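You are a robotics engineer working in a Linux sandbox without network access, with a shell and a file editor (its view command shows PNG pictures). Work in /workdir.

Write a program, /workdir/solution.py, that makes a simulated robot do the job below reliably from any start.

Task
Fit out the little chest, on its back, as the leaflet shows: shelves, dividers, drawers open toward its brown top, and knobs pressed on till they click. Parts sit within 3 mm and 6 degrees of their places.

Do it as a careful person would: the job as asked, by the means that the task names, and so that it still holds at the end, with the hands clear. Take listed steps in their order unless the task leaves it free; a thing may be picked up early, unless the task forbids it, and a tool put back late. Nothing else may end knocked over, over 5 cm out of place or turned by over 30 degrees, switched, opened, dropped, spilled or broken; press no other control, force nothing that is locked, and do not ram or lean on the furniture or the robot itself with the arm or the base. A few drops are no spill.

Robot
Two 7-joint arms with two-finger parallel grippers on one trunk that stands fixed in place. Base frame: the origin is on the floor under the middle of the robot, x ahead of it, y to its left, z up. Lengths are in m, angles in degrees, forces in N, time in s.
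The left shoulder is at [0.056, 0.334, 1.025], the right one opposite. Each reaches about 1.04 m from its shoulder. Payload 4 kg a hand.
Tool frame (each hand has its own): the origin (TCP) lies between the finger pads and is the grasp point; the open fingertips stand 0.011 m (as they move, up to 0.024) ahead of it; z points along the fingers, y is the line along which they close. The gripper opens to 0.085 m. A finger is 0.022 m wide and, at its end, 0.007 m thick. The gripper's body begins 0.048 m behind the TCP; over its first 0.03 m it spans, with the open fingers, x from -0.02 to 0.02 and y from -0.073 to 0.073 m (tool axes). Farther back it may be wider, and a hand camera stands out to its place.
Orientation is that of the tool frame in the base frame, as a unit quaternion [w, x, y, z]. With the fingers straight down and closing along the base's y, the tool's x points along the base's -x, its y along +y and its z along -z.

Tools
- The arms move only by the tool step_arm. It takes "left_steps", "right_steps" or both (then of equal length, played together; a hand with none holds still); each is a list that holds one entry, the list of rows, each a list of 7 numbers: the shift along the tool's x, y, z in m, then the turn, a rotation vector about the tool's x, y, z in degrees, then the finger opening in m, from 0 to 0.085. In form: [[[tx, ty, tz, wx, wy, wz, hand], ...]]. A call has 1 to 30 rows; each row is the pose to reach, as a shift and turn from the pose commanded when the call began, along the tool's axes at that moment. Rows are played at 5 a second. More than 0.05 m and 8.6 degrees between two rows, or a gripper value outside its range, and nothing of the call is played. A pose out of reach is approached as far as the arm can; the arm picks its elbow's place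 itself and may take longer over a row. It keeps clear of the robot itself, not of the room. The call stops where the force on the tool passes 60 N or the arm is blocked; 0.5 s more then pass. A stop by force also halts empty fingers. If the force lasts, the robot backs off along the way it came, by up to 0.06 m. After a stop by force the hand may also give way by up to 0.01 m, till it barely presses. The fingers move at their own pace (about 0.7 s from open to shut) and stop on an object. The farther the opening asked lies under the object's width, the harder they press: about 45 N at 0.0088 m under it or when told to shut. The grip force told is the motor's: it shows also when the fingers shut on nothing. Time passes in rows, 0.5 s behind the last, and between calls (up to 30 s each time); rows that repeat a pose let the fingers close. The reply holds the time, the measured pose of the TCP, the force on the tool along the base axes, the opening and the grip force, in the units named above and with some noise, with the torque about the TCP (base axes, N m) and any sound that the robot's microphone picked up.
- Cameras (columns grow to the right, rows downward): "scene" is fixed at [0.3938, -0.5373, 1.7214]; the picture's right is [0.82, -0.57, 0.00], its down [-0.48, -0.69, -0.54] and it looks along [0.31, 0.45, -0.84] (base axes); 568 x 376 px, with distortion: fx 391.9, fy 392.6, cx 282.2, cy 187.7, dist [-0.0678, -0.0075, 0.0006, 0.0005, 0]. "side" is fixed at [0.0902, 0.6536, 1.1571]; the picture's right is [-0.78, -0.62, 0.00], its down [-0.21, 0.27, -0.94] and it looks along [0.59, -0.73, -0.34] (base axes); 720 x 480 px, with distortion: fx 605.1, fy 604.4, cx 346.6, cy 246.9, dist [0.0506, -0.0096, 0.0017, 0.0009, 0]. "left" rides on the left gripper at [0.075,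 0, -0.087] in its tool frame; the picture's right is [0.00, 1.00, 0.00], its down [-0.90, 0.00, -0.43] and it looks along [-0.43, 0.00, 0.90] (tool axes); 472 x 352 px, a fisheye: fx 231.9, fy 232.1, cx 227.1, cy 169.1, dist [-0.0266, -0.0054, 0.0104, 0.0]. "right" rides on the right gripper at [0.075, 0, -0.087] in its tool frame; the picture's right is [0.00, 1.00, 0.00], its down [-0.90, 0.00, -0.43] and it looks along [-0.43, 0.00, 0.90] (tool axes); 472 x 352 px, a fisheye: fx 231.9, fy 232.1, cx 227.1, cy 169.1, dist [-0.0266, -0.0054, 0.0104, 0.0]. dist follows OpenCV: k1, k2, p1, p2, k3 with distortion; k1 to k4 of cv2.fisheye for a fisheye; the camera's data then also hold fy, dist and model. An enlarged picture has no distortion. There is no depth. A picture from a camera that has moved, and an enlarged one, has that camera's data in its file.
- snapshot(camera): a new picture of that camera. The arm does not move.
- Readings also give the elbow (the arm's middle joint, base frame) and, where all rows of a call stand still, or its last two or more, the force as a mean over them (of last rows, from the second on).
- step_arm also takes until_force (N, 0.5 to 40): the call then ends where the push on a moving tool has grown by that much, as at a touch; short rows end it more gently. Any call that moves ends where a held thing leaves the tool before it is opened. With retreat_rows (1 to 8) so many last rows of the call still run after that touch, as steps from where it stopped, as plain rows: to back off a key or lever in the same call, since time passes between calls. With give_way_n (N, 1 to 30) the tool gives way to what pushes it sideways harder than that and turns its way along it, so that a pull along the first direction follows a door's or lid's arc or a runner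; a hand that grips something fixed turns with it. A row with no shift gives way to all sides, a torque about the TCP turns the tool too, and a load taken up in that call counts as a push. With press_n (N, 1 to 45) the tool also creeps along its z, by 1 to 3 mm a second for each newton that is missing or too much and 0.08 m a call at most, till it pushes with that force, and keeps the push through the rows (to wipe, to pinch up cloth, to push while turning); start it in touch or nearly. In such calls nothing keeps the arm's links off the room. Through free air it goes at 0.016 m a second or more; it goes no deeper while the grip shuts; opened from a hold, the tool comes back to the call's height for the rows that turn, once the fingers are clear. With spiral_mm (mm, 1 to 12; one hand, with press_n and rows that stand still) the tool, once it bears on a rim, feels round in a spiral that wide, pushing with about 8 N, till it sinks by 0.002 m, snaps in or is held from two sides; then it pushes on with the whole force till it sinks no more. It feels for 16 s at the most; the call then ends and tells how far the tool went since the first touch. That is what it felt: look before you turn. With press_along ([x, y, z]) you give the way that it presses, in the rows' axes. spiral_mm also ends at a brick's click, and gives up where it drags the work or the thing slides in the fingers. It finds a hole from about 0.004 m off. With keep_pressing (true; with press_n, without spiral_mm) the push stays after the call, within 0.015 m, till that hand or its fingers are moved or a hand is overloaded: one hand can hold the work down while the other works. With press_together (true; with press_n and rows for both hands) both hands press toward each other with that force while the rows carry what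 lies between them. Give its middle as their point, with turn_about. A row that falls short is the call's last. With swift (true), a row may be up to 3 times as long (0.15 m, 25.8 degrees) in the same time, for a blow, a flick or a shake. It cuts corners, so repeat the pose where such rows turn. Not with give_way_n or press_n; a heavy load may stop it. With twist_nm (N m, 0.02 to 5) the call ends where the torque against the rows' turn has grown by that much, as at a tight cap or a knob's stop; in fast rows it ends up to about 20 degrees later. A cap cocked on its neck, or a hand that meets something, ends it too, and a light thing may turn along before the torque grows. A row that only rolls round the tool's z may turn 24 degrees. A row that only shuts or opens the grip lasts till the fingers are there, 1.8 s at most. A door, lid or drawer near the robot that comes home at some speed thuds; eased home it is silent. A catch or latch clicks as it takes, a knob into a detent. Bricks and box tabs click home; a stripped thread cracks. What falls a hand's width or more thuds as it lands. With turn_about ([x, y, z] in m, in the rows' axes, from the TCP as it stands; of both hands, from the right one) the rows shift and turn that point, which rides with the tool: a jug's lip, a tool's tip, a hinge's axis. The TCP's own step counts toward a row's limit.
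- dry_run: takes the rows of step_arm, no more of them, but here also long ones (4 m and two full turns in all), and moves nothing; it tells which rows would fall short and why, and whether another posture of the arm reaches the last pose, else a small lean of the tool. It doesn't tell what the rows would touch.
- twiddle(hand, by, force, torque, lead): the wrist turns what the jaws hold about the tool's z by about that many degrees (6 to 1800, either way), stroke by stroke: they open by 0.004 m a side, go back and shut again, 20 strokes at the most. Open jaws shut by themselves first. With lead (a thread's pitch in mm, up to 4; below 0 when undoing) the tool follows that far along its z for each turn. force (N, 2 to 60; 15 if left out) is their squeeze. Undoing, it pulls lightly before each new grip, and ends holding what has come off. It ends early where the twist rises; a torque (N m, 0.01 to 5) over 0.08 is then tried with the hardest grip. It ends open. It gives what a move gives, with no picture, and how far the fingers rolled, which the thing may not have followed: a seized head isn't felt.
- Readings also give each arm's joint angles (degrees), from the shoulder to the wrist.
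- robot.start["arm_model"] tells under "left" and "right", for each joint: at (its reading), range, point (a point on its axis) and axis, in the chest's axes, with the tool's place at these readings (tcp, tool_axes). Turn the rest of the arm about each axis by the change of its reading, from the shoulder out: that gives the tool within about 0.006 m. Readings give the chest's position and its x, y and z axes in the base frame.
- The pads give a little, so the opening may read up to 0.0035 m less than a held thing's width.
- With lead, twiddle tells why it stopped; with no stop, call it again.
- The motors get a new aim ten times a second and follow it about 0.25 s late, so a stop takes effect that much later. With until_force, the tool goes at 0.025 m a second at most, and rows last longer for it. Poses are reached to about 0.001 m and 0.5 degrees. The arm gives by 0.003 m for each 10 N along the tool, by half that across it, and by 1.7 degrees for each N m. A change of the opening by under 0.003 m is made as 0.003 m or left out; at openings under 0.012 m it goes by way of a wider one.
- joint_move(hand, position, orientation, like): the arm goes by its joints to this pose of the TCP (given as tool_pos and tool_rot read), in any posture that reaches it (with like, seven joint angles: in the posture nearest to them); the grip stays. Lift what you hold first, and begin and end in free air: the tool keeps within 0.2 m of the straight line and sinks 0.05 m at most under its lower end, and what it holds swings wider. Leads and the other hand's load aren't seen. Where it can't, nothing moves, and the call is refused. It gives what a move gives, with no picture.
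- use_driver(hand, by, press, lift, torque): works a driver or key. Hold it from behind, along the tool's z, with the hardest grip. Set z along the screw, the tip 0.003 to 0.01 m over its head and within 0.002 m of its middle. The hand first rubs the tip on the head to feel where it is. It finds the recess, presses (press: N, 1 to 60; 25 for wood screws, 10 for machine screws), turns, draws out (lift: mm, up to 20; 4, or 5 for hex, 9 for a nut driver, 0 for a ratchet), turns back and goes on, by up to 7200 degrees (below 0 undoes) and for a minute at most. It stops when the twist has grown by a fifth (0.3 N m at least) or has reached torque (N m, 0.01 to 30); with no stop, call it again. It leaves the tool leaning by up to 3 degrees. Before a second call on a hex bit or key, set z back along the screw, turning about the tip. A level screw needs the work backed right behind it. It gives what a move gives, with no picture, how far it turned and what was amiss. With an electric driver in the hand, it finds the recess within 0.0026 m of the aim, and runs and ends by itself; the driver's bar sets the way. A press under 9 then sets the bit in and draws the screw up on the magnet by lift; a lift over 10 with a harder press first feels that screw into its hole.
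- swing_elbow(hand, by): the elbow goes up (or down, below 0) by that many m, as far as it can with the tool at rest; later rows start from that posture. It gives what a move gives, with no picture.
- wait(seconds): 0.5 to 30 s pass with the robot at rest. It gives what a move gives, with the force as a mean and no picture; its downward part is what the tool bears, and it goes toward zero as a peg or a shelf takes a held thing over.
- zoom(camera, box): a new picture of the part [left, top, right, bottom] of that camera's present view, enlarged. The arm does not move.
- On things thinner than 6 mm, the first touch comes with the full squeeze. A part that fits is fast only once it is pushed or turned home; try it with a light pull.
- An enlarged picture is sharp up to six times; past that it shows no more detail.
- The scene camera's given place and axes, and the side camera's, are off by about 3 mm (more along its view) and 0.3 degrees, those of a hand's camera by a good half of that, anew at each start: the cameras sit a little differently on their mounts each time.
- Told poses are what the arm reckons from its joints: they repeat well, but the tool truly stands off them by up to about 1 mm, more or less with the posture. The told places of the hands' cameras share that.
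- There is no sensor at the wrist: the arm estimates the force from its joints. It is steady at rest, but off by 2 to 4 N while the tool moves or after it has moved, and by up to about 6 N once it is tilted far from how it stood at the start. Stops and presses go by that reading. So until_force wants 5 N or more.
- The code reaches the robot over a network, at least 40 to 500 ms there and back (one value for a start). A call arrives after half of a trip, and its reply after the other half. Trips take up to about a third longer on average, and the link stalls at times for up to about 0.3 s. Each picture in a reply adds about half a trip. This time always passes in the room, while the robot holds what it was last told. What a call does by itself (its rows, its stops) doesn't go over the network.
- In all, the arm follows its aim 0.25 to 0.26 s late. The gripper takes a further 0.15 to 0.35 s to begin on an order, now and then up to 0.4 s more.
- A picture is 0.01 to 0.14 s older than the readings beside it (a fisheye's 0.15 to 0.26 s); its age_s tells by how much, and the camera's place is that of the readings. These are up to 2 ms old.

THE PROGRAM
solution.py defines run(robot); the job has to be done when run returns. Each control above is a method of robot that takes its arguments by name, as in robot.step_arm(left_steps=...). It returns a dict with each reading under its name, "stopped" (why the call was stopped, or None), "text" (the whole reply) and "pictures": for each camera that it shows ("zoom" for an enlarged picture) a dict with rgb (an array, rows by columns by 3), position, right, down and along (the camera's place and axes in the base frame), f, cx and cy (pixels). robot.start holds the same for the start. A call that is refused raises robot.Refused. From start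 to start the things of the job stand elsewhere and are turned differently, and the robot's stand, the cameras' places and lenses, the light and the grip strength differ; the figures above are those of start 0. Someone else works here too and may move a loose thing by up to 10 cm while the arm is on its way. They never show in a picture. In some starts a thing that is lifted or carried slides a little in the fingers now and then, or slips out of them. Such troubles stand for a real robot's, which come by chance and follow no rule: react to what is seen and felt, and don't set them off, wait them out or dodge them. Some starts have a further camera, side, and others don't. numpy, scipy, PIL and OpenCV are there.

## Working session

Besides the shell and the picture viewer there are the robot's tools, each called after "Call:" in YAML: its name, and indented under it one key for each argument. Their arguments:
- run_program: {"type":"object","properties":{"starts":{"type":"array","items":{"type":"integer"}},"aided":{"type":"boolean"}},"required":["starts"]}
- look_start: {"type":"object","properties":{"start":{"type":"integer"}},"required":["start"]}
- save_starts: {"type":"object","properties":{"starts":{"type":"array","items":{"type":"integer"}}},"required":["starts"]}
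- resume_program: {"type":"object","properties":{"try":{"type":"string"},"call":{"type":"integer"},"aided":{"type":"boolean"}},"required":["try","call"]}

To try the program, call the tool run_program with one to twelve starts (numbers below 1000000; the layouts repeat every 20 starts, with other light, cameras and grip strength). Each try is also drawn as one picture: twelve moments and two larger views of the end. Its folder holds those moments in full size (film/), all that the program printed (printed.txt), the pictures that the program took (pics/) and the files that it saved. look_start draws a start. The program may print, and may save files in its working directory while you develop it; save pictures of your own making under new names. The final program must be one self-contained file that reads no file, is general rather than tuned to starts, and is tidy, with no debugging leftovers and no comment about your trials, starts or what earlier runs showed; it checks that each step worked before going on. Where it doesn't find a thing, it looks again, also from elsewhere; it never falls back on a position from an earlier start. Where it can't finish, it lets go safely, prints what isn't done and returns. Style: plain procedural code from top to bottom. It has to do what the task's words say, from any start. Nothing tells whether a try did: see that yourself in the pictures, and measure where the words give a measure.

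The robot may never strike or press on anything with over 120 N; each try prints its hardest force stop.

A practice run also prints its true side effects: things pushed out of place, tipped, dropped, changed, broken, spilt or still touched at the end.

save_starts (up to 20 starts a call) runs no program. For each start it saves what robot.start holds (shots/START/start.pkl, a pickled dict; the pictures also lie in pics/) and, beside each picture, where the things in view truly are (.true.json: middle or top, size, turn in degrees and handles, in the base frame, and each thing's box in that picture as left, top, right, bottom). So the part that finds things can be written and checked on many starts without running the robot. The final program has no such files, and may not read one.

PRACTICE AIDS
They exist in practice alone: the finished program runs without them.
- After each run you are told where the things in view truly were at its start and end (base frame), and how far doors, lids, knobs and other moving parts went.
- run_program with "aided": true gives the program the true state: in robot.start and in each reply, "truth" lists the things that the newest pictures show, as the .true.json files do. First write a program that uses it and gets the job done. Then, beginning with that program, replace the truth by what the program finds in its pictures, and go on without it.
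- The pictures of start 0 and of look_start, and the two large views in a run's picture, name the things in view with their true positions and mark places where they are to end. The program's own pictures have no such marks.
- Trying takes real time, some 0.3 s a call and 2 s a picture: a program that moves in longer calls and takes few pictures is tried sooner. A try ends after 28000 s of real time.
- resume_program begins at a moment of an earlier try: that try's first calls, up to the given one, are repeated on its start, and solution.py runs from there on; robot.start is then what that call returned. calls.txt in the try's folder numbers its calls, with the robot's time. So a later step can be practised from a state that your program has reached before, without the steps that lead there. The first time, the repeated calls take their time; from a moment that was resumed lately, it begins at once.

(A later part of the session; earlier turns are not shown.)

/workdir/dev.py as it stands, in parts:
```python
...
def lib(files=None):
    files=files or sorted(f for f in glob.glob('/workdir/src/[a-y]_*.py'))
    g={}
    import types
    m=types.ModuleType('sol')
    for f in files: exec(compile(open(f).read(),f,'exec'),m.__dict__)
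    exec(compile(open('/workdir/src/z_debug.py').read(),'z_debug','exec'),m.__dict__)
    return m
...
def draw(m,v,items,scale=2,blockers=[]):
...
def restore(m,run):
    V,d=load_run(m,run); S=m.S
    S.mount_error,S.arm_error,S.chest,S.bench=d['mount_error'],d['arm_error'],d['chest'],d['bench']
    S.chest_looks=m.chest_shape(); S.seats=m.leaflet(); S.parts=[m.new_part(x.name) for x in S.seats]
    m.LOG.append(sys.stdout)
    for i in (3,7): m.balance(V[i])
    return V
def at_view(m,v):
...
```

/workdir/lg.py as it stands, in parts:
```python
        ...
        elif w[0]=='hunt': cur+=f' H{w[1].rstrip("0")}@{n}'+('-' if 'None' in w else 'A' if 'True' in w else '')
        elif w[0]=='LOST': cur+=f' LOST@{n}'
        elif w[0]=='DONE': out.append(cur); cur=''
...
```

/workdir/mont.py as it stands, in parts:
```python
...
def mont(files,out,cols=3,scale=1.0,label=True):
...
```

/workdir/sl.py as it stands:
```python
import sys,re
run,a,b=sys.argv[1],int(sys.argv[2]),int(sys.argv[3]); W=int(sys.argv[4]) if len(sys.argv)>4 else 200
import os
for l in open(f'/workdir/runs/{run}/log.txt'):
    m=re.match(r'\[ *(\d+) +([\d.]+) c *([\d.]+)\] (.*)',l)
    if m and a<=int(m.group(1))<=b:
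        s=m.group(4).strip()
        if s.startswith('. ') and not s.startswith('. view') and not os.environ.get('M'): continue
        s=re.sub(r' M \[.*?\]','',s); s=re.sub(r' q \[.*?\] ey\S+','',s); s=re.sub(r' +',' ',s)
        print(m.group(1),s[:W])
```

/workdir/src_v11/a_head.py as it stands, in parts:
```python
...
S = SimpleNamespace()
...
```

Call:
run_program:
  starts: [60,61,62,65,66,68,69,73,76,78]

```text
start 60: the program ran to its end; ended at 456 s after 190 calls; force stops 0; side effects: none; picture: runs/012_start60/film.png
truly, at the start (base frame, m): chest shelf middle [0.765, 0.245, 0.794], turned -90.0 degrees; chest shelf middle [0.815, 0.245, 0.794], turned -90.0 degrees; chest divider middle [0.69, 0.235, 0.797], turned -90.0 degrees; chest divider middle [0.69, 0.19, 0.797], turned -90.0 degrees; chest divider middle [0.69, 0.145, 0.797], turned -90.0 degrees; red little drawer middle [0.723, -0.48, 0.794], turned 156.0 degrees; yellow little drawer middle [0.572, 0.156, 0.803], turned -87.0 degrees; blue little drawer middle [0.715, -0.17, 0.803], turned 0.0 degrees; green little drawer middle [0.689, -0.301, 0.803], turned -5.0 degrees; pink little drawer middle [0.62, -0.185, 0.803], turned -90.0 degrees; purple little drawer middle [0.934, -0.196, 0.794], turned -116.0 degrees; drawer knob middle [0.578, -0.333, 0.778], turned -101.0 degrees; drawer knob middle [0.563, -0.267, 0.778], turned -178.0 degrees; drawer knob middle [0.733, 0.299, 0.778], turned 171.0 degrees; drawer knob middle [0.675, 0.367, 0.778], turned 45.0 degrees; drawer knob middle [0.629, 0.342, 0.778], turned 25.0 degrees
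truly, at the end (base frame, m): chest shelf middle [0.655, -0.001, 0.806], turned -90.0 degrees; chest shelf middle [0.797, 0.244, 0.784], turned -91.0 degrees; chest divider middle [0.69, 0.235, 0.797], turned -90.0 degrees; chest divider middle [0.69, 0.19, 0.797], turned -90.0 degrees; chest divider middle [0.69, 0.145, 0.797], turned -90.0 degrees; red little drawer middle [0.723, -0.48, 0.794], turned 156.0 degrees; yellow little drawer middle [0.572, 0.156, 0.803], turned -87.0 degrees; blue little drawer middle [0.715, -0.17, 0.803], turned 0.0 degrees; green little drawer middle [0.689, -0.301, 0.803], turned -5.0 degrees; pink little drawer middle [0.62, -0.185, 0.803], turned -90.0 degrees; purple little drawer middle [0.934, -0.196, 0.794], turned -116.0 degrees; drawer knob middle [0.578, -0.333, 0.778], turned -101.0 degrees; drawer knob middle [0.563, -0.267, 0.778], turned -178.0 degrees; drawer knob middle [0.733, 0.299, 0.778], turned 171.0 degrees; drawer knob middle [0.675, 0.367, 0.778], turned 45.0 degrees; drawer knob middle [0.629, 0.342, 0.778], turned 25.0 degrees
Not done: shelf, divider, divider, divider, red, yellow, blue, green, pink, purple, knob, knob, knob, knob, knob, knob

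start 61: the program ran to its end; ended at 508 s after 262 calls; force stops 0; side effects: none; picture: runs/012_start61/film.png
truly, at the start (base frame, m): chest shelf middle [0.765, 0.195, 0.794], turned -90.0 degrees; chest shelf middle [0.815, 0.195, 0.794], turned -90.0 degrees; chest divider middle [0.69, 0.185, 0.797], turned -90.0 degrees; chest divider middle [0.69, 0.14, 0.797], turned -90.0 degrees; chest divider middle [0.69, 0.095, 0.797], turned -90.0 degrees; red little drawer middle [0.745, -0.329, 0.803], turned -78.0 degrees; yellow little drawer middle [0.656, 0.346, 0.803], turned 35.0 degrees; blue little drawer middle [0.715, -0.22, 0.803], turned 0.0 degrees; green little drawer middle [0.686, -0.423, 0.803], turned -145.0 degrees; pink little drawer middle [0.62, -0.235, 0.803], turned -90.0 degrees; purple little drawer middle [0.873, -0.268, 0.801], turned 50.0 degrees; drawer knob middle [0.768, -0.424, 0.778], turned 163.0 degrees; drawer knob middle [0.595, -0.366, 0.778], turned -155.0 degrees; drawer knob middle [0.731, 0.343, 0.778], turned -173.0 degrees; drawer knob middle [0.55, 0.196, 0.778], turned -23.0 degrees; drawer knob middle [0.675, 0.228, 0.778], turned -94.0 degrees
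truly, at the end (base frame, m): chest shelf middle [0.655, -0.05, 0.806], turned -90.0 degrees; chest shelf middle [0.704, -0.05, 0.806], turned -90.0 degrees; chest divider middle [0.729, -0.078, 0.803], turned -90.0 degrees; chest divider middle [0.729, -0.022, 0.803], turned -91.0 degrees; chest divider middle [0.68, -0.05, 0.803], turned -90.0 degrees; red little drawer middle [0.748, -0.397, 0.79], turned 26.0 degrees; yellow little drawer middle [0.656, 0.346, 0.803], turned 35.0 degrees; blue little drawer middle [0.715, -0.22, 0.803], turned 0.0 degrees; green little drawer middle [0.685, -0.423, 0.803], turned -146.0 degrees; pink little drawer middle [0.62, -0.235, 0.803], turned -90.0 degrees; purple little drawer middle [0.873, -0.268, 0.801], turned 50.0 degrees; drawer knob middle [0.769, -0.427, 0.778], turned 162.0 degrees; drawer knob middle [0.595, -0.366, 0.778], turned -155.0 degrees; drawer knob middle [0.731, 0.343, 0.778], turned -173.0 degrees; drawer knob middle [0.55, 0.196, 0.778], turned -23.0 degrees; drawer knob middle [0.675, 0.228, 0.778], turned -94.0 degrees
Not done: red, yellow, blue, green, pink, purple, knob, knob, knob, knob, knob, knob

start 62: the program ran to its end; ended at 1400 s after 589 calls; force stops 0; side effects: none; picture: runs/012_start62/film.png
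truly, at the start (base frame, m): chest shelf middle [0.715, 0.295, 0.794], turned -90.0 degrees; chest shelf middle [0.765, 0.295, 0.794], turned -90.0 degrees; chest divider middle [0.64, 0.285, 0.797], turned -90.0 degrees; chest divider middle [0.64, 0.24, 0.797], turned -90.0 degrees; chest divider middle [0.64, 0.195, 0.797], turned -90.0 degrees; red little drawer middle [0.665, -0.21, 0.803], turned 90.0 degrees; yellow little drawer middle [0.59, 0.393, 0.803], turned -49.0 degrees; blue little drawer middle [0.665, -0.12, 0.803], turned 0.0 degrees; green little drawer middle [0.645, -0.316, 0.803], turned 140.0 degrees; pink little drawer middle [0.509, -0.209, 0.803], turned -129.0 degrees; purple little drawer middle [0.828, -0.199, 0.799], turned -82.0 degrees; drawer knob middle [0.731, -0.308, 0.778], turned -12.0 degrees; drawer knob middle [0.598, -0.215, 0.778], turned -56.0 degrees; drawer knob middle [0.486, 0.282, 0.778], turned -146.0 degrees; drawer knob middle [0.501, 0.23, 0.778], turned -19.0 degrees; drawer knob middle [0.48, 0.324, 0.778], turned -44.0 degrees
truly, at the end (base frame, m): chest shelf middle [0.605, 0.05, 0.806], turned -90.0 degrees; chest shelf middle [0.655, 0.05, 0.806], turned -90.0 degrees; chest divider middle [0.679, 0.078, 0.803], turned -90.0 degrees; chest divider middle [0.63, 0.05, 0.803], turned -90.0 degrees; chest divider middle [0.68, 0.022, 0.803], turned -90.0 degrees; red little drawer middle [0.679, 0.106, 0.815], turned -90.0 degrees; yellow little drawer middle [0.679, 0.05, 0.815], turned -90.0 degrees; blue little drawer middle [0.679, -0.006, 0.815], turned -90.0 degrees; green little drawer middle [0.63, 0.093, 0.815], turned -90.0 degrees; pink little drawer middle [0.63, 0.009, 0.815], turned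 -90.0 degrees; purple little drawer middle [0.609, -0.396, 0.787], turned -12.0 degrees; drawer knob middle [0.731, -0.308, 0.778], turned -11.0 degrees; drawer knob middle [0.598, -0.215, 0.778], turned -56.0 degrees; drawer knob middle [0.486, 0.282, 0.778], turned -146.0 degrees; drawer knob middle [0.501, 0.23, 0.778], turned -19.0 degrees; drawer knob middle [0.48, 0.324, 0.778], turned -43.0 degrees
Not done: purple, knob, knob, knob, knob, knob, knob

start 65: the program ran to its end; ended at 1606 s after 747 calls; force stops 0; side effects: none; picture: runs/012_start65/film.png
truly, at the start (base frame, m): chest shelf middle [0.715, 0.295, 0.794], turned -90.0 degrees; chest shelf middle [0.765, 0.295, 0.794], turned -90.0 degrees; chest divider middle [0.64, 0.285, 0.797], turned -90.0 degrees; chest divider middle [0.64, 0.24, 0.797], turned -90.0 degrees; chest divider middle [0.64, 0.195, 0.797], turned -90.0 degrees; red little drawer middle [0.695, -0.212, 0.803], turned 12.0 degrees; yellow little drawer middle [0.521, 0.446, 0.803], turned -173.0 degrees; blue little drawer middle [0.489, -0.335, 0.803], turned 0.0 degrees; green little drawer middle [0.586, -0.438, 0.781], turned 5.0 degrees; pink little drawer middle [0.57, -0.135, 0.803], turned -90.0 degrees; purple little drawer middle [0.762, 0.049, 0.803], turned -89.0 degrees; drawer knob middle [0.517, -0.258, 0.778], turned 48.0 degrees; drawer knob middle [0.666, -0.326, 0.778], turned 177.0 degrees; drawer knob middle [0.726, 0.177, 0.778], turned 69.0 degrees; drawer knob middle [0.648, 0.321, 0.778], turned -140.0 degrees; drawer knob middle [0.59, 0.192, 0.778], turned 60.0 degrees
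truly, at the end (base frame, m): chest shelf middle [0.606, 0.05, 0.806], turned -90.0 degrees; chest shelf middle [0.655, 0.049, 0.806], turned -90.0 degrees; chest divider middle [0.679, 0.022, 0.803], turned -90.0 degrees; chest divider middle [0.679, 0.078, 0.803], turned -90.0 degrees; chest divider middle [0.63, 0.05, 0.803], turned -90.0 degrees; red little drawer middle [0.679, 0.106, 0.815], turned -90.0 degrees; yellow little drawer middle [0.679, 0.05, 0.815], turned -90.0 degrees; blue little drawer middle [0.68, -0.006, 0.815], turned -90.0 degrees; green little drawer middle [0.631, 0.092, 0.815], turned -90.0 degrees; pink little drawer middle [0.631, 0.008, 0.815], turned -90.0 degrees; purple little drawer middle [0.582, 0.051, 0.815], turned -90.0 degrees; drawer knob middle [0.68, -0.006, 0.851], turned 175.0 degrees; drawer knob middle [0.582, 0.051, 0.851], turned -77.0 degrees; drawer knob middle [0.631, 0.092, 0.851], turned -153.0 degrees; drawer knob middle [0.679, 0.05, 0.851], turned 155.0 degrees; drawer knob middle [0.679, 0.106, 0.851], turned 164.0 degrees
The chest is fitted out.

start 66: the program ran to its end; ended at 1562 s after 840 calls; force stops 0; side effects: none; picture: runs/012_start66/film.png
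truly, at the start (base frame, m): chest shelf middle [0.665, 0.245, 0.794], turned -90.0 degrees; chest shelf middle [0.715, 0.245, 0.794], turned -90.0 degrees; chest divider middle [0.59, 0.235, 0.797], turned -90.0 degrees; chest divider middle [0.59, 0.19, 0.797], turned -90.0 degrees; chest divider middle [0.59, 0.145, 0.797], turned -90.0 degrees; red little drawer middle [0.582, -0.285, 0.803], turned -32.0 degrees; yellow little drawer middle [0.642, 0.384, 0.803], turned 31.0 degrees; blue little drawer middle [0.615, -0.17, 0.803], turned 0.0 degrees; green little drawer middle [0.705, -0.37, 0.803], turned -67.0 degrees; pink little drawer middle [0.52, -0.185, 0.803], turned -90.0 degrees; purple little drawer middle [0.735, -0.193, 0.803], turned -100.0 degrees; drawer knob middle [0.443, -0.293, 0.778], turned -106.0 degrees; drawer knob middle [0.665, -0.293, 0.778], turned -63.0 degrees; drawer knob middle [0.489, 0.249, 0.778], turned 112.0 degrees; drawer knob middle [0.584, 0.399, 0.778], turned -48.0 degrees; drawer knob middle [0.561, 0.293, 0.778], turned -96.0 degrees
truly, at the end (base frame, m): chest shelf middle [0.553, -0.001, 0.806], turned -90.0 degrees; chest shelf middle [0.603, -0.001, 0.806], turned -90.0 degrees; chest divider middle [0.627, -0.028, 0.803], turned -90.0 degrees; chest divider middle [0.578, 0.0, 0.803], turned -90.0 degrees; chest divider middle [0.627, 0.028, 0.803], turned -90.0 degrees; red little drawer middle [0.627, 0.055, 0.815], turned -90.0 degrees; yellow little drawer middle [0.627, 0.0, 0.815], turned -90.0 degrees; blue little drawer middle [0.627, -0.056, 0.815], turned -90.0 degrees; green little drawer middle [0.578, 0.042, 0.815], turned -90.0 degrees; pink little drawer middle [0.578, -0.043, 0.815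], turned -90.0 degrees; purple little drawer middle [0.529, -0.001, 0.815], turned -90.0 degrees; drawer knob middle [0.529, -0.001, 0.851], turned -15.0 degrees; drawer knob middle [0.578, 0.042, 0.851], turned 69.0 degrees; drawer knob middle [0.627, 0.0, 0.851], turned 172.0 degrees; drawer knob middle [0.627, 0.055, 0.851], turned 37.0 degrees; drawer knob middle [0.578, -0.043, 0.851], turned 144.0 degrees
solution.py:1973: UserWarning: Gimbal lock detected. Setting third angle to zero since it is not possible to uniquely determine all angles.
  log_job(part, job)  #DBG
The chest is fitted out.

start 68: the program ran to its end; ended at 2081 s after 921 calls; force stops 0; side effects: none; picture: runs/012_start68/film.png
truly, at the start (base frame, m): chest shelf middle [0.715, 0.345, 0.794], turned -90.0 degrees; chest shelf middle [0.765, 0.345, 0.794], turned -90.0 degrees; chest divider middle [0.64, 0.335, 0.797], turned -90.0 degrees; chest divider middle [0.64, 0.29, 0.797], turned -90.0 degrees; chest divider middle [0.64, 0.245, 0.797], turned -90.0 degrees; red little drawer middle [0.691, -0.242, 0.803], turned 118.0 degrees; yellow little drawer middle [0.641, 0.465, 0.803], turned -94.0 degrees; blue little drawer middle [0.665, -0.07, 0.803], turned 0.0 degrees; green little drawer middle [0.604, -0.356, 0.794], turned 8.0 degrees; pink little drawer middle [0.57, -0.085, 0.803], turned -90.0 degrees; purple little drawer middle [0.826, -0.141, 0.801], turned 169.0 degrees; drawer knob middle [0.575, -0.277, 0.778], turned -150.0 degrees; drawer knob middle [0.611, -0.191, 0.778], turned -3.0 degrees; drawer knob middle [0.601, 0.374, 0.778], turned 17.0 degrees; drawer knob middle [0.505, 0.3, 0.778], turned 55.0 degrees; drawer knob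 middle [0.592, 0.266, 0.778], turned -65.0 degrees
truly, at the end (base frame, m): chest shelf middle [0.606, 0.1, 0.806], turned 90.0 degrees; chest shelf middle [0.655, 0.1, 0.806], turned 90.0 degrees; chest divider middle [0.679, 0.072, 0.803], turned -90.0 degrees; chest divider middle [0.63, 0.1, 0.803], turned -90.0 degrees; chest divider middle [0.679, 0.128, 0.803], turned -90.0 degrees; red little drawer middle [0.68, 0.155, 0.815], turned -90.0 degrees; yellow little drawer middle [0.679, 0.1, 0.815], turned -90.0 degrees; blue little drawer middle [0.679, 0.044, 0.815], turned -91.0 degrees; green little drawer middle [0.63, 0.142, 0.815], turned -90.0 degrees; pink little drawer middle [0.631, 0.058, 0.815], turned -90.0 degrees; purple little drawer middle [0.582, 0.101, 0.815], turned -90.0 degrees; drawer knob middle [0.582, 0.101, 0.851], turned -58.0 degrees; drawer knob middle [0.631, 0.058, 0.851], turned 91.0 degrees; drawer knob middle [0.63, 0.142, 0.851], turned -155.0 degrees; drawer knob middle [0.68, 0.155, 0.851], turned 113.0 degrees; drawer knob middle [0.83, 0.063, 0.769], turned -15.0 degrees
solution.py:1973: UserWarning: Gimbal lock detected. Setting third angle to zero since it is not possible to uniquely determine all angles.
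  log_job(part, job)  #DBG
Not done: knob

start 69: the program ran to its end; ended at 1166 s after 609 calls; force stops 0; side effects: none; picture: runs/012_start69/film.png
truly, at the start (base frame, m): chest shelf middle [0.765, 0.195, 0.794], turned -90.0 degrees; chest shelf middle [0.815, 0.195, 0.794], turned -90.0 degrees; chest divider middle [0.69, 0.185, 0.797], turned -90.0 degrees; chest divider middle [0.69, 0.14, 0.797], turned -90.0 degrees; chest divider middle [0.69, 0.095, 0.797], turned -90.0 degrees; red little drawer middle [0.566, -0.452, 0.803], turned 58.0 degrees; yellow little drawer middle [0.544, 0.178, 0.803], turned -170.0 degrees; blue little drawer middle [0.715, -0.22, 0.803], turned 0.0 degrees; green little drawer middle [0.555, -0.342, 0.803], turned 79.0 degrees; pink little drawer middle [0.62, -0.235, 0.803], turned -90.0 degrees; purple little drawer middle [0.862, -0.318, 0.802], turned 139.0 degrees; drawer knob middle [0.729, -0.356, 0.778], turned 37.0 degrees; drawer knob middle [0.669, -0.382, 0.778], turned -64.0 degrees; drawer knob middle [0.729, 0.307, 0.778], turned 81.0 degrees; drawer knob middle [0.65, 0.337, 0.778], turned -123.0 degrees; drawer knob middle [0.711, 0.247, 0.778], turned 77.0 degrees
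truly, at the end (base frame, m): chest shelf middle [0.656, -0.05, 0.806], turned -90.0 degrees; chest shelf middle [0.705, -0.051, 0.806], turned -90.0 degrees; chest divider middle [0.729, -0.078, 0.803], turned -90.0 degrees; chest divider middle [0.729, -0.022, 0.803], turned -90.0 degrees; chest divider middle [0.68, -0.05, 0.803], turned -90.0 degrees; red little drawer middle [0.73, 0.006, 0.815], turned -90.0 degrees; yellow little drawer middle [0.729, -0.05, 0.815], turned -90.0 degrees; blue little drawer middle [0.73, -0.105, 0.815], turned -90.0 degrees; green little drawer middle [0.681, -0.008, 0.815], turned -90.0 degrees; pink little drawer middle [0.681, -0.092, 0.815], turned -90.0 degrees; purple little drawer middle [0.631, -0.049, 0.815], turned -90.0 degrees; drawer knob middle [0.681, -0.092, 0.851], turned -34.0 degrees; drawer knob middle [0.631, -0.049, 0.851], turned 38.0 degrees; drawer knob middle [0.729, -0.105, 0.851], turned 126.0 degrees; drawer knob middle [0.729, -0.05, 0.851], turned -70.0 degrees; drawer knob middle [0.73, 0.006, 0.851], turned 75.0 degrees
The chest is fitted out.

start 73: the program ran to its end; ended at 1892 s after 949 calls; force stops 0; side effects: none; picture: runs/012_start73/film.png
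truly, at the start (base frame, m): chest shelf middle [0.665, 0.145, 0.794], turned -90.0 degrees; chest shelf middle [0.715, 0.145, 0.794], turned -90.0 degrees; chest divider middle [0.59, 0.135, 0.797], turned -90.0 degrees; chest divider middle [0.59, 0.09, 0.797], turned -90.0 degrees; chest divider middle [0.59, 0.045, 0.797], turned -90.0 degrees; red little drawer middle [0.474, -0.507, 0.803], turned 104.0 degrees; yellow little drawer middle [0.551, 0.195, 0.803], turned -96.0 degrees; blue little drawer middle [0.615, -0.27, 0.803], turned 0.0 degrees; green little drawer middle [0.632, -0.439, 0.803], turned -112.0 degrees; pink little drawer middle [0.52, -0.285, 0.803], turned -90.0 degrees; purple little drawer middle [0.79, -0.279, 0.8], turned -172.0 degrees; drawer knob middle [0.478, -0.435, 0.778], turned -134.0 degrees; drawer knob middle [0.54, -0.492, 0.778], turned 28.0 degrees; drawer knob middle [0.485, 0.032, 0.778], turned -81.0 degrees; drawer knob middle [0.543, 0.272, 0.778], turned -32.0 degrees; drawer knob middle [0.497, 0.281, 0.778], turned -91.0 degrees
truly, at the end (base frame, m): chest shelf middle [0.605, -0.101, 0.806], turned -90.0 degrees; chest shelf middle [0.556, -0.1, 0.806], turned -90.0 degrees; chest divider middle [0.629, -0.128, 0.803], turned -90.0 degrees; chest divider middle [0.629, -0.072, 0.803], turned -90.0 degrees; chest divider middle [0.58, -0.1, 0.803], turned -90.0 degrees; red little drawer middle [0.629, -0.044, 0.815], turned -90.0 degrees; yellow little drawer middle [0.63, -0.1, 0.815], turned -90.0 degrees; blue little drawer middle [0.629, -0.155, 0.815], turned -90.0 degrees; green little drawer middle [0.58, -0.058, 0.815], turned -90.0 degrees; pink little drawer middle [0.581, -0.142, 0.815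], turned -90.0 degrees; purple little drawer middle [0.531, -0.099, 0.815], turned -90.0 degrees; drawer knob middle [0.629, -0.044, 0.851], turned -165.0 degrees; drawer knob middle [0.629, -0.155, 0.851], turned -29.0 degrees; drawer knob middle [0.531, -0.099, 0.851], turned -139.0 degrees; drawer knob middle [0.63, -0.1, 0.851], turned -50.0 degrees; drawer knob middle [0.581, -0.142, 0.851], turned 16.0 degrees
solution.py:1973: UserWarning: Gimbal lock detected. Setting third angle to zero since it is not possible to uniquely determine all angles.
  log_job(part, job)  #DBG
The chest is fitted out.

start 76: the program ran to its end; ended at 1583 s after 806 calls; force stops 0; side effects: chest knob3 on the floor; picture: runs/012_start76/film.png
truly, at the start (base frame, m): chest shelf middle [0.665, 0.145, 0.794], turned -90.0 degrees; chest shelf middle [0.715, 0.145, 0.794], turned -90.0 degrees; chest divider middle [0.59, 0.135, 0.797], turned -90.0 degrees; chest divider middle [0.59, 0.09, 0.797], turned -90.0 degrees; chest divider middle [0.59, 0.045, 0.797], turned -90.0 degrees; red little drawer middle [0.57, -0.585, 0.781], turned -14.0 degrees; yellow little drawer middle [0.496, 0.243, 0.803], turned -48.0 degrees; blue little drawer middle [0.615, -0.27, 0.803], turned 0.0 degrees; green little drawer middle [0.446, -0.498, 0.803], turned -28.0 degrees; pink little drawer middle [0.52, -0.285, 0.803], turned -90.0 degrees; purple little drawer middle [0.752, -0.353, 0.803], turned -118.0 degrees; drawer knob middle [0.661, -0.51, 0.778], turned 67.0 degrees; drawer knob middle [0.652, -0.383, 0.778], turned 11.0 degrees; drawer knob middle [0.423, 0.178, 0.778], turned -77.0 degrees; drawer knob middle [0.617, 0.211, 0.778], turned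 -133.0 degrees; drawer knob middle [0.438, 0.125, 0.778], turned 118.0 degrees
truly, at the end (base frame, m): chest shelf middle [0.556, -0.099, 0.806], turned -90.0 degrees; chest shelf middle [0.605, -0.1, 0.806], turned -90.0 degrees; chest divider middle [0.629, -0.127, 0.803], turned -90.0 degrees; chest divider middle [0.629, -0.071, 0.803], turned -90.0 degrees; chest divider middle [0.58, -0.099, 0.803], turned -90.0 degrees; red little drawer middle [0.629, -0.043, 0.815], turned -90.0 degrees; yellow little drawer middle [0.629, -0.099, 0.815], turned -90.0 degrees; blue little drawer middle [0.63, -0.155, 0.815], turned -90.0 degrees; green little drawer middle [0.581, -0.058, 0.815], turned -90.0 degrees; pink little drawer middle [0.58, -0.141, 0.815], turned -90.0 degrees; purple little drawer middle [0.532, -0.101, 0.815], turned -90.0 degrees; drawer knob middle [0.629, -0.043, 0.851], turned 32.0 degrees; drawer knob middle [0.63, -0.155, 0.851], turned -48.0 degrees; drawer knob middle [0.532, -0.101, 0.851], turned -176.0 degrees; drawer knob middle [0.415, 0.082, 0.009], turned 152.0 degrees; drawer knob middle [0.629, -0.099, 0.851], turned -98.0 degrees
Not done: knob

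start 78: the program ran to its end; ended at 1409 s after 804 calls; force stops 0; side effects: none; picture: runs/012_start78/film.png
truly, at the start (base frame, m): chest shelf middle [0.765, 0.245, 0.794], turned -90.0 degrees; chest shelf middle [0.815, 0.245, 0.794], turned -90.0 degrees; chest divider middle [0.69, 0.235, 0.797], turned -90.0 degrees; chest divider middle [0.69, 0.19, 0.797], turned -90.0 degrees; chest divider middle [0.69, 0.145, 0.797], turned -90.0 degrees; red little drawer middle [0.715, -0.26, 0.803], turned 90.0 degrees; yellow little drawer middle [0.57, 0.189, 0.803], turned -93.0 degrees; blue little drawer middle [0.535, -0.272, 0.803], turned 155.0 degrees; green little drawer middle [0.649, -0.443, 0.8], turned 125.0 degrees; pink little drawer middle [0.62, -0.185, 0.803], turned -90.0 degrees; purple little drawer middle [0.846, -0.253, 0.803], turned 149.0 degrees; drawer knob middle [0.798, -0.368, 0.778], turned 167.0 degrees; drawer knob middle [0.691, -0.327, 0.778], turned -107.0 degrees; drawer knob middle [0.622, 0.362, 0.778], turned 153.0 degrees; drawer knob middle [0.565, 0.344, 0.778], turned 66.0 degrees; drawer knob middle [0.523, 0.226, 0.778], turned 54.0 degrees
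truly, at the end (base frame, m): chest shelf middle [0.656, -0.001, 0.806], turned -90.0 degrees; chest shelf middle [0.705, -0.001, 0.806], turned -90.0 degrees; chest divider middle [0.729, -0.028, 0.803], turned -90.0 degrees; chest divider middle [0.73, 0.027, 0.803], turned -90.0 degrees; chest divider middle [0.681, -0.001, 0.803], turned -90.0 degrees; red little drawer middle [0.73, 0.055, 0.815], turned -90.0 degrees; yellow little drawer middle [0.73, -0.001, 0.815], turned -90.0 degrees; blue little drawer middle [0.73, -0.056, 0.815], turned -90.0 degrees; green little drawer middle [0.681, 0.041, 0.815], turned -90.0 degrees; pink little drawer middle [0.681, -0.043, 0.815], turned -90.0 degrees; purple little drawer middle [0.632, -0.001, 0.815], turned -90.0 degrees; drawer knob middle [0.73, -0.056, 0.851], turned -161.0 degrees; drawer knob middle [0.572, 0.162, 0.778], turned 118.0 degrees; drawer knob middle [0.681, -0.043, 0.851], turned 124.0 degrees; drawer knob middle [0.681, 0.041, 0.851], turned 128.0 degrees; drawer knob middle [0.632, -0.001, 0.851], turned -28.0 degrees
solution.py:1973: UserWarning: Gimbal lock detected. Setting third angle to zero since it is not possible to uniquely determine all angles.
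  log_job(part, job)  #DBG
Not done: knob
```

```bash
cd /workdir && sed -i "s/elif w\[0\]=='LOST': cur+=f' LOST@{n}'/elif w[0]=='LOST': cur+=f' LOST@{n}'\n        elif w[0]=='DROPPING': cur+=f' DROP{w[2]}'\n        elif w[0] in ('edge','rack'): pass/" lg.py && W=330 python3 lg.py 012_start60 012_start61 012_start62 012_start65 012_start66 012_start68 012_start69 012_start73 012_start76 012_start78
```

```text
== 012_start60 done 1 t 455.9 cpu 237.1
    no-knob i she@38:lw6t10,8 . in
    i she@64:lw6t18,16 DROP0 LOST@76 H0.1@87A H0.015@96A she@96:None H0.015@105A she@105:None H0.015@114A she@114:None H0.015@123A she@123:None H0.015@132A she@132:None H0.015@141A she@141:None H0.015@150A she@150:None H0.015@159A she@159:None H0.015@168A she@168:None H0.015@177A she@177:None H0.015@186A she@186:None
== 012_start61 done 5 t 507.5 cpu 232.6
    i she@40:lw6t16,16 DROP24 LOST@52 H0.1@65A H0.015@76A
    i div@139:lw6t16,16 . in ...
    i red@196:rw48t16,16 DROP1 LOST@214 H0.1@225 i red@228:None i red@231:None i red@234:None i red@237:None i red@240:None i red@243:None i red@246:None i red@249:None i red@252:None i red@255:None i red@258:None
== 012_start62 done 10 t 1400.0 cpu 422.9
    i she@64:lw6t0,0 hold@77 0.83 (-0.21 -0.23 -3.67 | -0.87 -0.09 -0.04) . in
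    i div@90:lw6t1,0 DROP24 LOST@102 H0.1@115A H0.015@124A div@124:lw6t11,45>> i div@144:lw6t1,0 . in .
    i yel@263:lw42t0,0 lean-4.9/1.0 . in
    i gre@329:rw42t8,8 hold@347 0.76 (-0.55 1.38 -4.58 | -0.13 1.79 0.03) . in
    i pin@360:rw42t0,0 lean9.1/1.0 DROP13 <385:'heard: thud'> LOST@386 H0.1@397 i pin@400:rw76t8,8>> i pin@419:rw76t65,25 . in
    i pur@447:rw6t25,35>> DROP24 LOST@459 H0.1@470 i pur@473:rw6t46,45>> <slip> LOST@484 H0.1@495A H0.015@504A pur@504:None H0.015@513A pur@513:None H0.015@522A pur@522:None H0.015@531A pur@531:None H0.015@540A pur@540:None H0.015@549A pur@549:None H0.015@558A pur@558:None H0.015@567A pur@567:None H0.015@576A pur@576:None H0.015@58
== 012_start65 done 17 t 1606.1 cpu 309.6
    no-knob i she@38:lw6t0,0 . in
    i she@64:lw6t0,0 DROP24 LOST@76 H0.1@87A H0.015@98A
    i div@105:lw6t0,0 DROP0 LOST@117 H0.1@128 i div@131:lw6t0,0 . in .
    i yel@245:lw42t8,8 take0.11 i-None@260 H0.1@271 i yel@274:lw42t8,8 . in
    i gre@337:rw76t0,0>> i gre@356:rw76t55,35>> i gre@375:rw42t8,8 hold@393 0.74 (-3.09 -0.84 1.12 | -0.43 -0.09 0.26) . in
    i pin@406:rw42t0,0 hold@422 0.76 (0.12 -0.44 -5.86 | -0.06 0.79 -0.01) . in
    i i i pur@441:lw42t35,35>> REFUSED it found no way there; nothing moved@452 hold@456 0.88 (-0.18 1.00 -17.20 | 0.44 -0.07 0.94) i pur@464:lw42t0,0 . in
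    i kno@489:rw18t0,0 DROP0 LOST@504 H0.1@515 i kno@518:rw18t43,35 i kno@531:rw18t0,0 .. snap
    i kno@625:rw18t55,35>> take0.56 hold@640 0.63 (-4.73 -1.00 0.26 | 0.19 -1.77 -0.00) s LOST@642 <slip> H0.1@654 i kno@657:rw18t8,8 . snap
    i kno@694:lw18t8,8 DROP0 <705:'heard: thud'> LOST@706 chestl0.41 H0.1@717 i kno@720:lw18t7,8 take0.59 . snap
== 012_start66 done 17 t 1561.6 cpu 329.2
    i red@175:rw48t8,8 take0.04 i red@189:rw48t8,8 hold@205 0.77 (-1.69 -1.51 -3.22 | 0.69 0.25 0.16) . in
    i yel@217:lw42t0,0 DROP24 LOST@238 H0.1@251A H0.015@262A yel@262:rw48t45,45>> s i yel@282:rw42t0,0 . in
    i blu@316:rw42t0,0 DROP24 LOST@331 H0.1@346A H0.015@355A blu@355:lw48t27,16>> i blu@375:lw48t55,35>> i blu@395:lw42t8,8 lean4.2/1.0 . hold@428 0.76 (0.01 -0.09 -3.94 | 0.21 -0.33 0.00) in
    i pin@468:rw42t0,0 DROP0 LOST@483 H0.1@494 i pin@497:rw76t25,65>> hold@508 0.81 (0.88 -1.52 -2.77 | -2.72 -0.01 -0.05) s i pin@516:rw42t0,0 hold@532 0.76 (-1.54 -0.87 -5.79 | -0.17 0.35 -0.20) . in
    i pur@545:rw42t0,0 DROP7 <556:'heard: thud'> LOST@557 H0.1@568A H0.015@577A pur@577:rw42t55,35>> hold@590 0.83 (-0.29 -0.06 -5.32 | 0.03 -2.40 0.80) i pur@598:rw42t65,25 hold@611 0.84 (-19.29 -0.15 6.38 | 0.85 -0.64 0.21) . hold@615 0.74 (-2.82 0.27 0.70 | -0.09 0.38 0.06) in
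    i kno@624:rw18t8,8 hold@637 0.63 (-2.77 -0.08 0.33 | -0.01 0.27 0.00) . snap
    i kno@647:rw18t0,0 take0.59 . snap
    i kno@672:lw18t8,8 take0.57 DROP0 <685:'heard: thud'> LOST@686 H0.1@697 i kno@700:rw18t64,25>> i kno@721:lw18t0,0 . snap
    i kno@770:lw18t1,0 .. snap
    i kno@793:rw18t55,35>> take0.52 i kno@816:rw18t0,0 hold@829 0.65 (0.38 0.08 -2.72 | -0.11 1.90 0.00) . snap
== 012_start68 done 16 t 2080.6 cpu 390.2
    i red@173:rw42t35,35 hold@192 0.76 (-2.64 1.16 -1.54 | 0.05 -0.37 0.12) . in
    i yel@204:lw42t0,0 take0.03 i-None@219 H0.1@228 i yel@231:lw42t0,0 . in
    i blu@267:lw42t8,8 DROP0 LOST@284 H0.1@297 i blu@300:lw42t16,16>> s i blu@322:lw42t55,35 . in
    i pin@387:rw42t8,8 DROP0 <401:'heard: thud'> LOST@402 H0.1@413 i pin@416:rw76t8,8>> i pin@435:rw76t65,25 . in
    i pur@463:rw42t20,25 <slip> LOST@474 H0.1@489A chestr0.46 H0.015@498A pur@498:rw42t20,25>> i pur@519:rw42t8,8 . in
    i kno@545:rw18t0,0 .. snap
    i kno@569:rw18t8,8 DROP1 LOST@581 H0.1@592 i kno@595:rw18t8,8 hold@608 0.59 (-0.23 0.88 -0.97 | -0.01 1.23 -0.00) . snap
    i kno@643:lw18t0,0 DROP24 LOST@655 H0.1@668- H0.2@679- H0.1@692A H0.015@701- i kno@704:lw18t0,0 . snap
    i kno@729:lw18t0,0 take0.58 DROP18 <740:'heard: thud'> LOST@741 H0.1@754 i kno@757:None i kno@760:None i kno@763:None i kno@766:None i kno@769:None i kno@772:lw18t26,25>> hold@784 0.74 (-1.35 0.21 -0.39 | 0.01 -1.98 0.00) s s i kno@793:lw18t55,35>> hold@805 0.75 (-2.94 0.62 1.39 | 0.03 -0.08 0.00) s i kno@813:lw18t0,0 . snap
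    H0.13@858- H0.13@893-
== 012_start69 done 17 t 1166.2 cpu 222.1
    i div@92:lw6t16,16 DROP0 LOST@104 H0.1@115A chestr0.26 H0.015@126A div@126:rw42t25,115>< hold@141 0.79 (-0.30 2.77 -0.48 | 0.62 -0.22 0.05) . in .
    i yel@259:lw48t25,25 hold@280 0.76 (-0.11 -0.21 -9.12 | -1.78 -0.19 0.25) . in
    i kno@408:rw18t0,0 ... snap
    i kno@433:rw18t0,0 DROP5 LOST@445 H0.1@456 i kno@459:rw18t0,0 . snap
    i kno@530:lw18t16,16 DROP24 LOST@542 H0.1@555A chestr0.17 H0.015@566A seat@570(-0.29 -0.05 1.61 | -0.34 -0.13 0.01) snap
== 012_start73 done 17 t 1892.3 cpu 408.4
    i she@40:lw6t0,0 DROP0 <51:'heard: thud'> LOST@52 H0.1@63A H0.015@72- H0.2@81A H0.015@90- H0.1@99A H0.015@108- i she@111:lw6t0,0 . in
    i she@149:lw6t8,8 hold@164 0.84 (0.59 0.99 -8.44 | 3.09 -0.12 0.11) . in
    i div@233:lw6t16,16 <slip> LOST@242 H0.1@253- H0.2@262- H0.1@271- H0.13@294- i div@321:lw6t16,16 take0.56 DROP24 LOST@333 H0.1@346- H0.2@357- H0.1@366A H0.015@375A
    i red@382:rw42t0,0 hold@400 0.77 (2.96 -0.35 -0.66 | 0.01 0.20 -0.12) . in
    i blu@449:rw42t0,0 DROP6 LOST@464 H0.1@475 i blu@478:rw42t8,8>> hold@492 0.86 (0.61 1.14 3.33 | 0.09 -0.76 0.02) i blu@502:lw42t65,25 . in
    i gre@532:rw42t0,0 <slip> LOST@548 <slip> H0.1@560 i gre@563:rw42t0,0 DROP18 LOST@580 H0.1@591A H0.015@604A gre@604:lw76t29,16>> s i gre@625:lw76t65,25>> hold@636 0.89 (0.39 -0.47 -4.48 | 2.79 0.05 -0.01) s i gre@644:lw42t0,0 lean6.7/1.0 . in
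    i pur@726:rw42t12,16 <slip> LOST@737 H0.1@748 i pur@751:rw42t16,16 hold@764 0.84 (2.10 -0.71 -4.49 | 0.08 -4.91 0.02) . in
    i kno@805:rw18t0,0 DROP1 LOST@817 H0.1@828 i kno@831:rw18t0,0 . snap
    i kno@856:lw18t0,0 take0.59 . snap
== 012_start76 done 16 t 1583.0 cpu 329.9
    i div@92:lw6t8,8 hold@105 0.73 (0.85 0.15 -5.65 | -0.08 0.41 0.73) . in .
    i red@175:rw48t0,0>> i red@195:rw48t55,35>> s i red@218:rw48t0,0 hold@236 0.78 (0.37 0.09 -3.64 | 2.27 0.02 0.10) . in
    i gre@325:rw42t0,0 . in seat@352(-0.89 -0.51 1.47 | 0.26 0.23 0.09)
    i kno@422:rw18t0,0 DROP2 LOST@434 H0.1@445 i kno@448:rw18t0,0 hold@461 0.70 (0.54 -0.53 -0.65 | -0.00 1.55 -0.00) ..... snap
    i kno@498:lw18t0,0 take0.51 DROP24 LOST@513 H0.1@526A H0.015@537- H0.2@548 i kno@551:lw18t55,35 hold@566 0.73 (-0.19 0.69 0.05 | 0.19 12.01 -0.01) . hold@577 0.74 (1.80 -0.21 2.76 | -0.01 -43.06 0.11) hold@585 0.74 (-2.02 -0.15 0.02 | 0.14 22.05 -0.05) host0.53 hold@589 0.71 (1.47 -0.03 2.99 | 0.06 -10.55 0.00) s s i kno@598:lw
    i kno@644:lw18t9,8 DROP24 <656:'heard: thud'> LOST@656 H0.1@669- H0.2@680- H0.1@689- i kno@692:rw18t0,0 . snap
    H0.13@743- H0.13@778-
== 012_start78 done 16 t 1409.3 cpu 303.1
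    i div@118:lw6t16,16 DROP4 LOST@130 H0.1@141- H0.2@150- H0.1@159A chestl0.16 H0.015@168A div@168:lw6t16,16 . in .
    i red@226:rw42t35,35 DROP10 LOST@245 H0.1@256 i red@259:rw48t55,35>> REFUSED it found no way there; nothing moved@270 hold@273 0.80 (-0.05 -6.14 0.02 | -0.68 0.08 -0.01) i red@283:lw48t8,8 . in
    i kno@472:rw18t0,0 DROP24 LOST@484 H0.1@499 i kno@504:lw18t24,65>> i kno@525:rw18t8,8 . hold@547 0.71 (0.84 -0.40 6.33 | -0.04 -38.18 -0.02) hold@553 0.70 (-0.06 0.03 0.01 | 0.00 2.37 -0.00) . s s s s i kno@579:lw18t0,1 take0.55 . snap
    i kno@706:lw18t25,65>> take0.46 i kno@714:lw18t26,65>> take0.46 i kno@722:lw18t26,65>> take0.45 i kno@730:lw18t26,65>> take0.47 i kno@738:lw18t26,65>> take0.45 i kno@746:lw18t26,65>> take0.49 i kno@754:lw18t26,65>> take0.46 i kno@762:lw18t26,65>> take0.46 i kno@770:lw18t26,65>> take0.47 i kno@778:lw18t26,65>> take0.45 i kno@786
```

```bash
cd /workdir && python3 sl.py 012_start78 698 724 170; grep -n "view" runs/012_start78/log.txt | awk -F'[][]' '{split($2,a," "); if (a[1]>700 && a[1]<725) print}' | cut -c1-80
```

```text
699 . view 175 right f401
699 chest right backing 0.91 (0.00 -0.63 0.12 | -0.00 -0.00 0.07)
700 . view 176 left f963
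700 chest left backing 0.90 (0.18 0.45 0.58 | -0.01 -0.01 0.04)
700 best knob [0.73 0.54]
700 seated? knob (-0.17 0.23 0.58 | -0.13 -0.21 0.00)
700 DONE knob
706 . view 177 left f1089
706 inspect knob [573.3 163.8 781.6] [-0. 89.7 28.9] [(0.28, 0.8), (0.15, 0.55), (0.59, 0.77), (0.61, 0.75), (0.56, 0.77), (0.33, 0.96)]
706 JOB knob left cost 0 w18 tilt 25,65 STAGE [650.1 359.2 777.7] [ 0. 0. 90.]
710 . view 178 left f1049
710 take knob backing 0.46 moved (-1.80 1.35 0.53 | -0.23 -1.02 0.43) flat False
714 . view 179 left f1103
714 inspect knob [574.4 163.2 782.1] [-180. 89.4 -151.4] [(0.37, 0.87), (0.18, 0.56), (0.62, 0.74), (0.63, 0.74), (0.57, 0.76), (0.37, 0.83)]
714 JOB knob left cost 0 w18 tilt 26,65 STAGE [650.1 359.2 777.7] [ 0. 0. 90.]
718 . view 180 left f1038
718 take knob backing 0.46 moved (-2.30 0.36 0.05 | -0.69 -0.50 0.39) flat False
722 . view 181 left f1102
722 inspect knob [574.5 163. 781.7] [ 180. 89.4 -151.4] [(0.37, 0.85), (0.19, 0.58), (0.62, 0.73), (0.63, 0.74), (0.59, 0.75), (0.59, 0.75)]
722 JOB knob left cost 0 w18 tilt 26,65 STAGE [650.1 359.2 777.7] [ 0. 0. 90.]
1079:[706 1256.6 c258.1]    . view 177 left f1089
1085:[710 1264.6 c261.0]    . view 178 left f1049
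1090:[714 1269.1 c261.6]    . view 179 left f1103
1096:[718 1276.4 c264.7]    . view 180 left f1038
1101:[722 1281.1 c265.2]    . view 181 left f1102
```

```bash
cd /workdir && cat > showfit.py <<'EOF'
from dev import *
import os
# usage: showfit.py RUN name i j k ...   draws all known parts of that name (pose at that view)
m=lib(); run,name=sys.argv[1:3]; V=restore(m,run); S=m.S; ims=[]
for i in map(int,sys.argv[3:]):
    v=V[i]; at_view(m,v if not os.environ.get('N') else V[min(i+int(os.environ['N']),len(V)-1)])
    items=[(p.looks,p.pose) for p in S.parts if p.name==name and p.pose is not None and not p.placed]
    im=draw(m,v,items,float(os.environ.get('S',1.3))); cv2.putText(im,str(i),(5,20),0,.7,(0,0,255),2); ims.append(im)
mont(ims,'v/a.png',int(os.environ.get('C',3)))
EOF
N=1 python3 showfit.py 012_start78 knob 177 179 181 && cp v/a.png v/b.png && python3 showfit.py 012_start78 knob 178 180 182; cat mont.py
```

```text
import cv2, sys, numpy as np
def mont(files,out,cols=3,scale=1.0,label=True):
    ims=[]
    for f in files:
        im=cv2.imread(f) if isinstance(f,str) else f
        im=cv2.resize(im,None,fx=scale,fy=scale,interpolation=cv2.INTER_CUBIC)
        if label and isinstance(f,str): cv2.putText(im,f.split('/')[-1][:-4],(4,14),0,0.5,(0,255,255),1)
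        ims.append(im)
    H=max(i.shape[0] for i in ims);W=max(i.shape[1] for i in ims)
    rows=(len(ims)+cols-1)//cols
    o=np.zeros((rows*H,cols*W,3),np.uint8)
    for k,i in enumerate(ims): o[k//cols*H:k//cols*H+i.shape[0],k%cols*W:k%cols*W+i.shape[1]]=i
    cv2.imwrite(out,o)
if __name__=='__main__':
    mont(sys.argv[4:],sys.argv[1],int(sys.argv[2]),float(sys.argv[3]))
```

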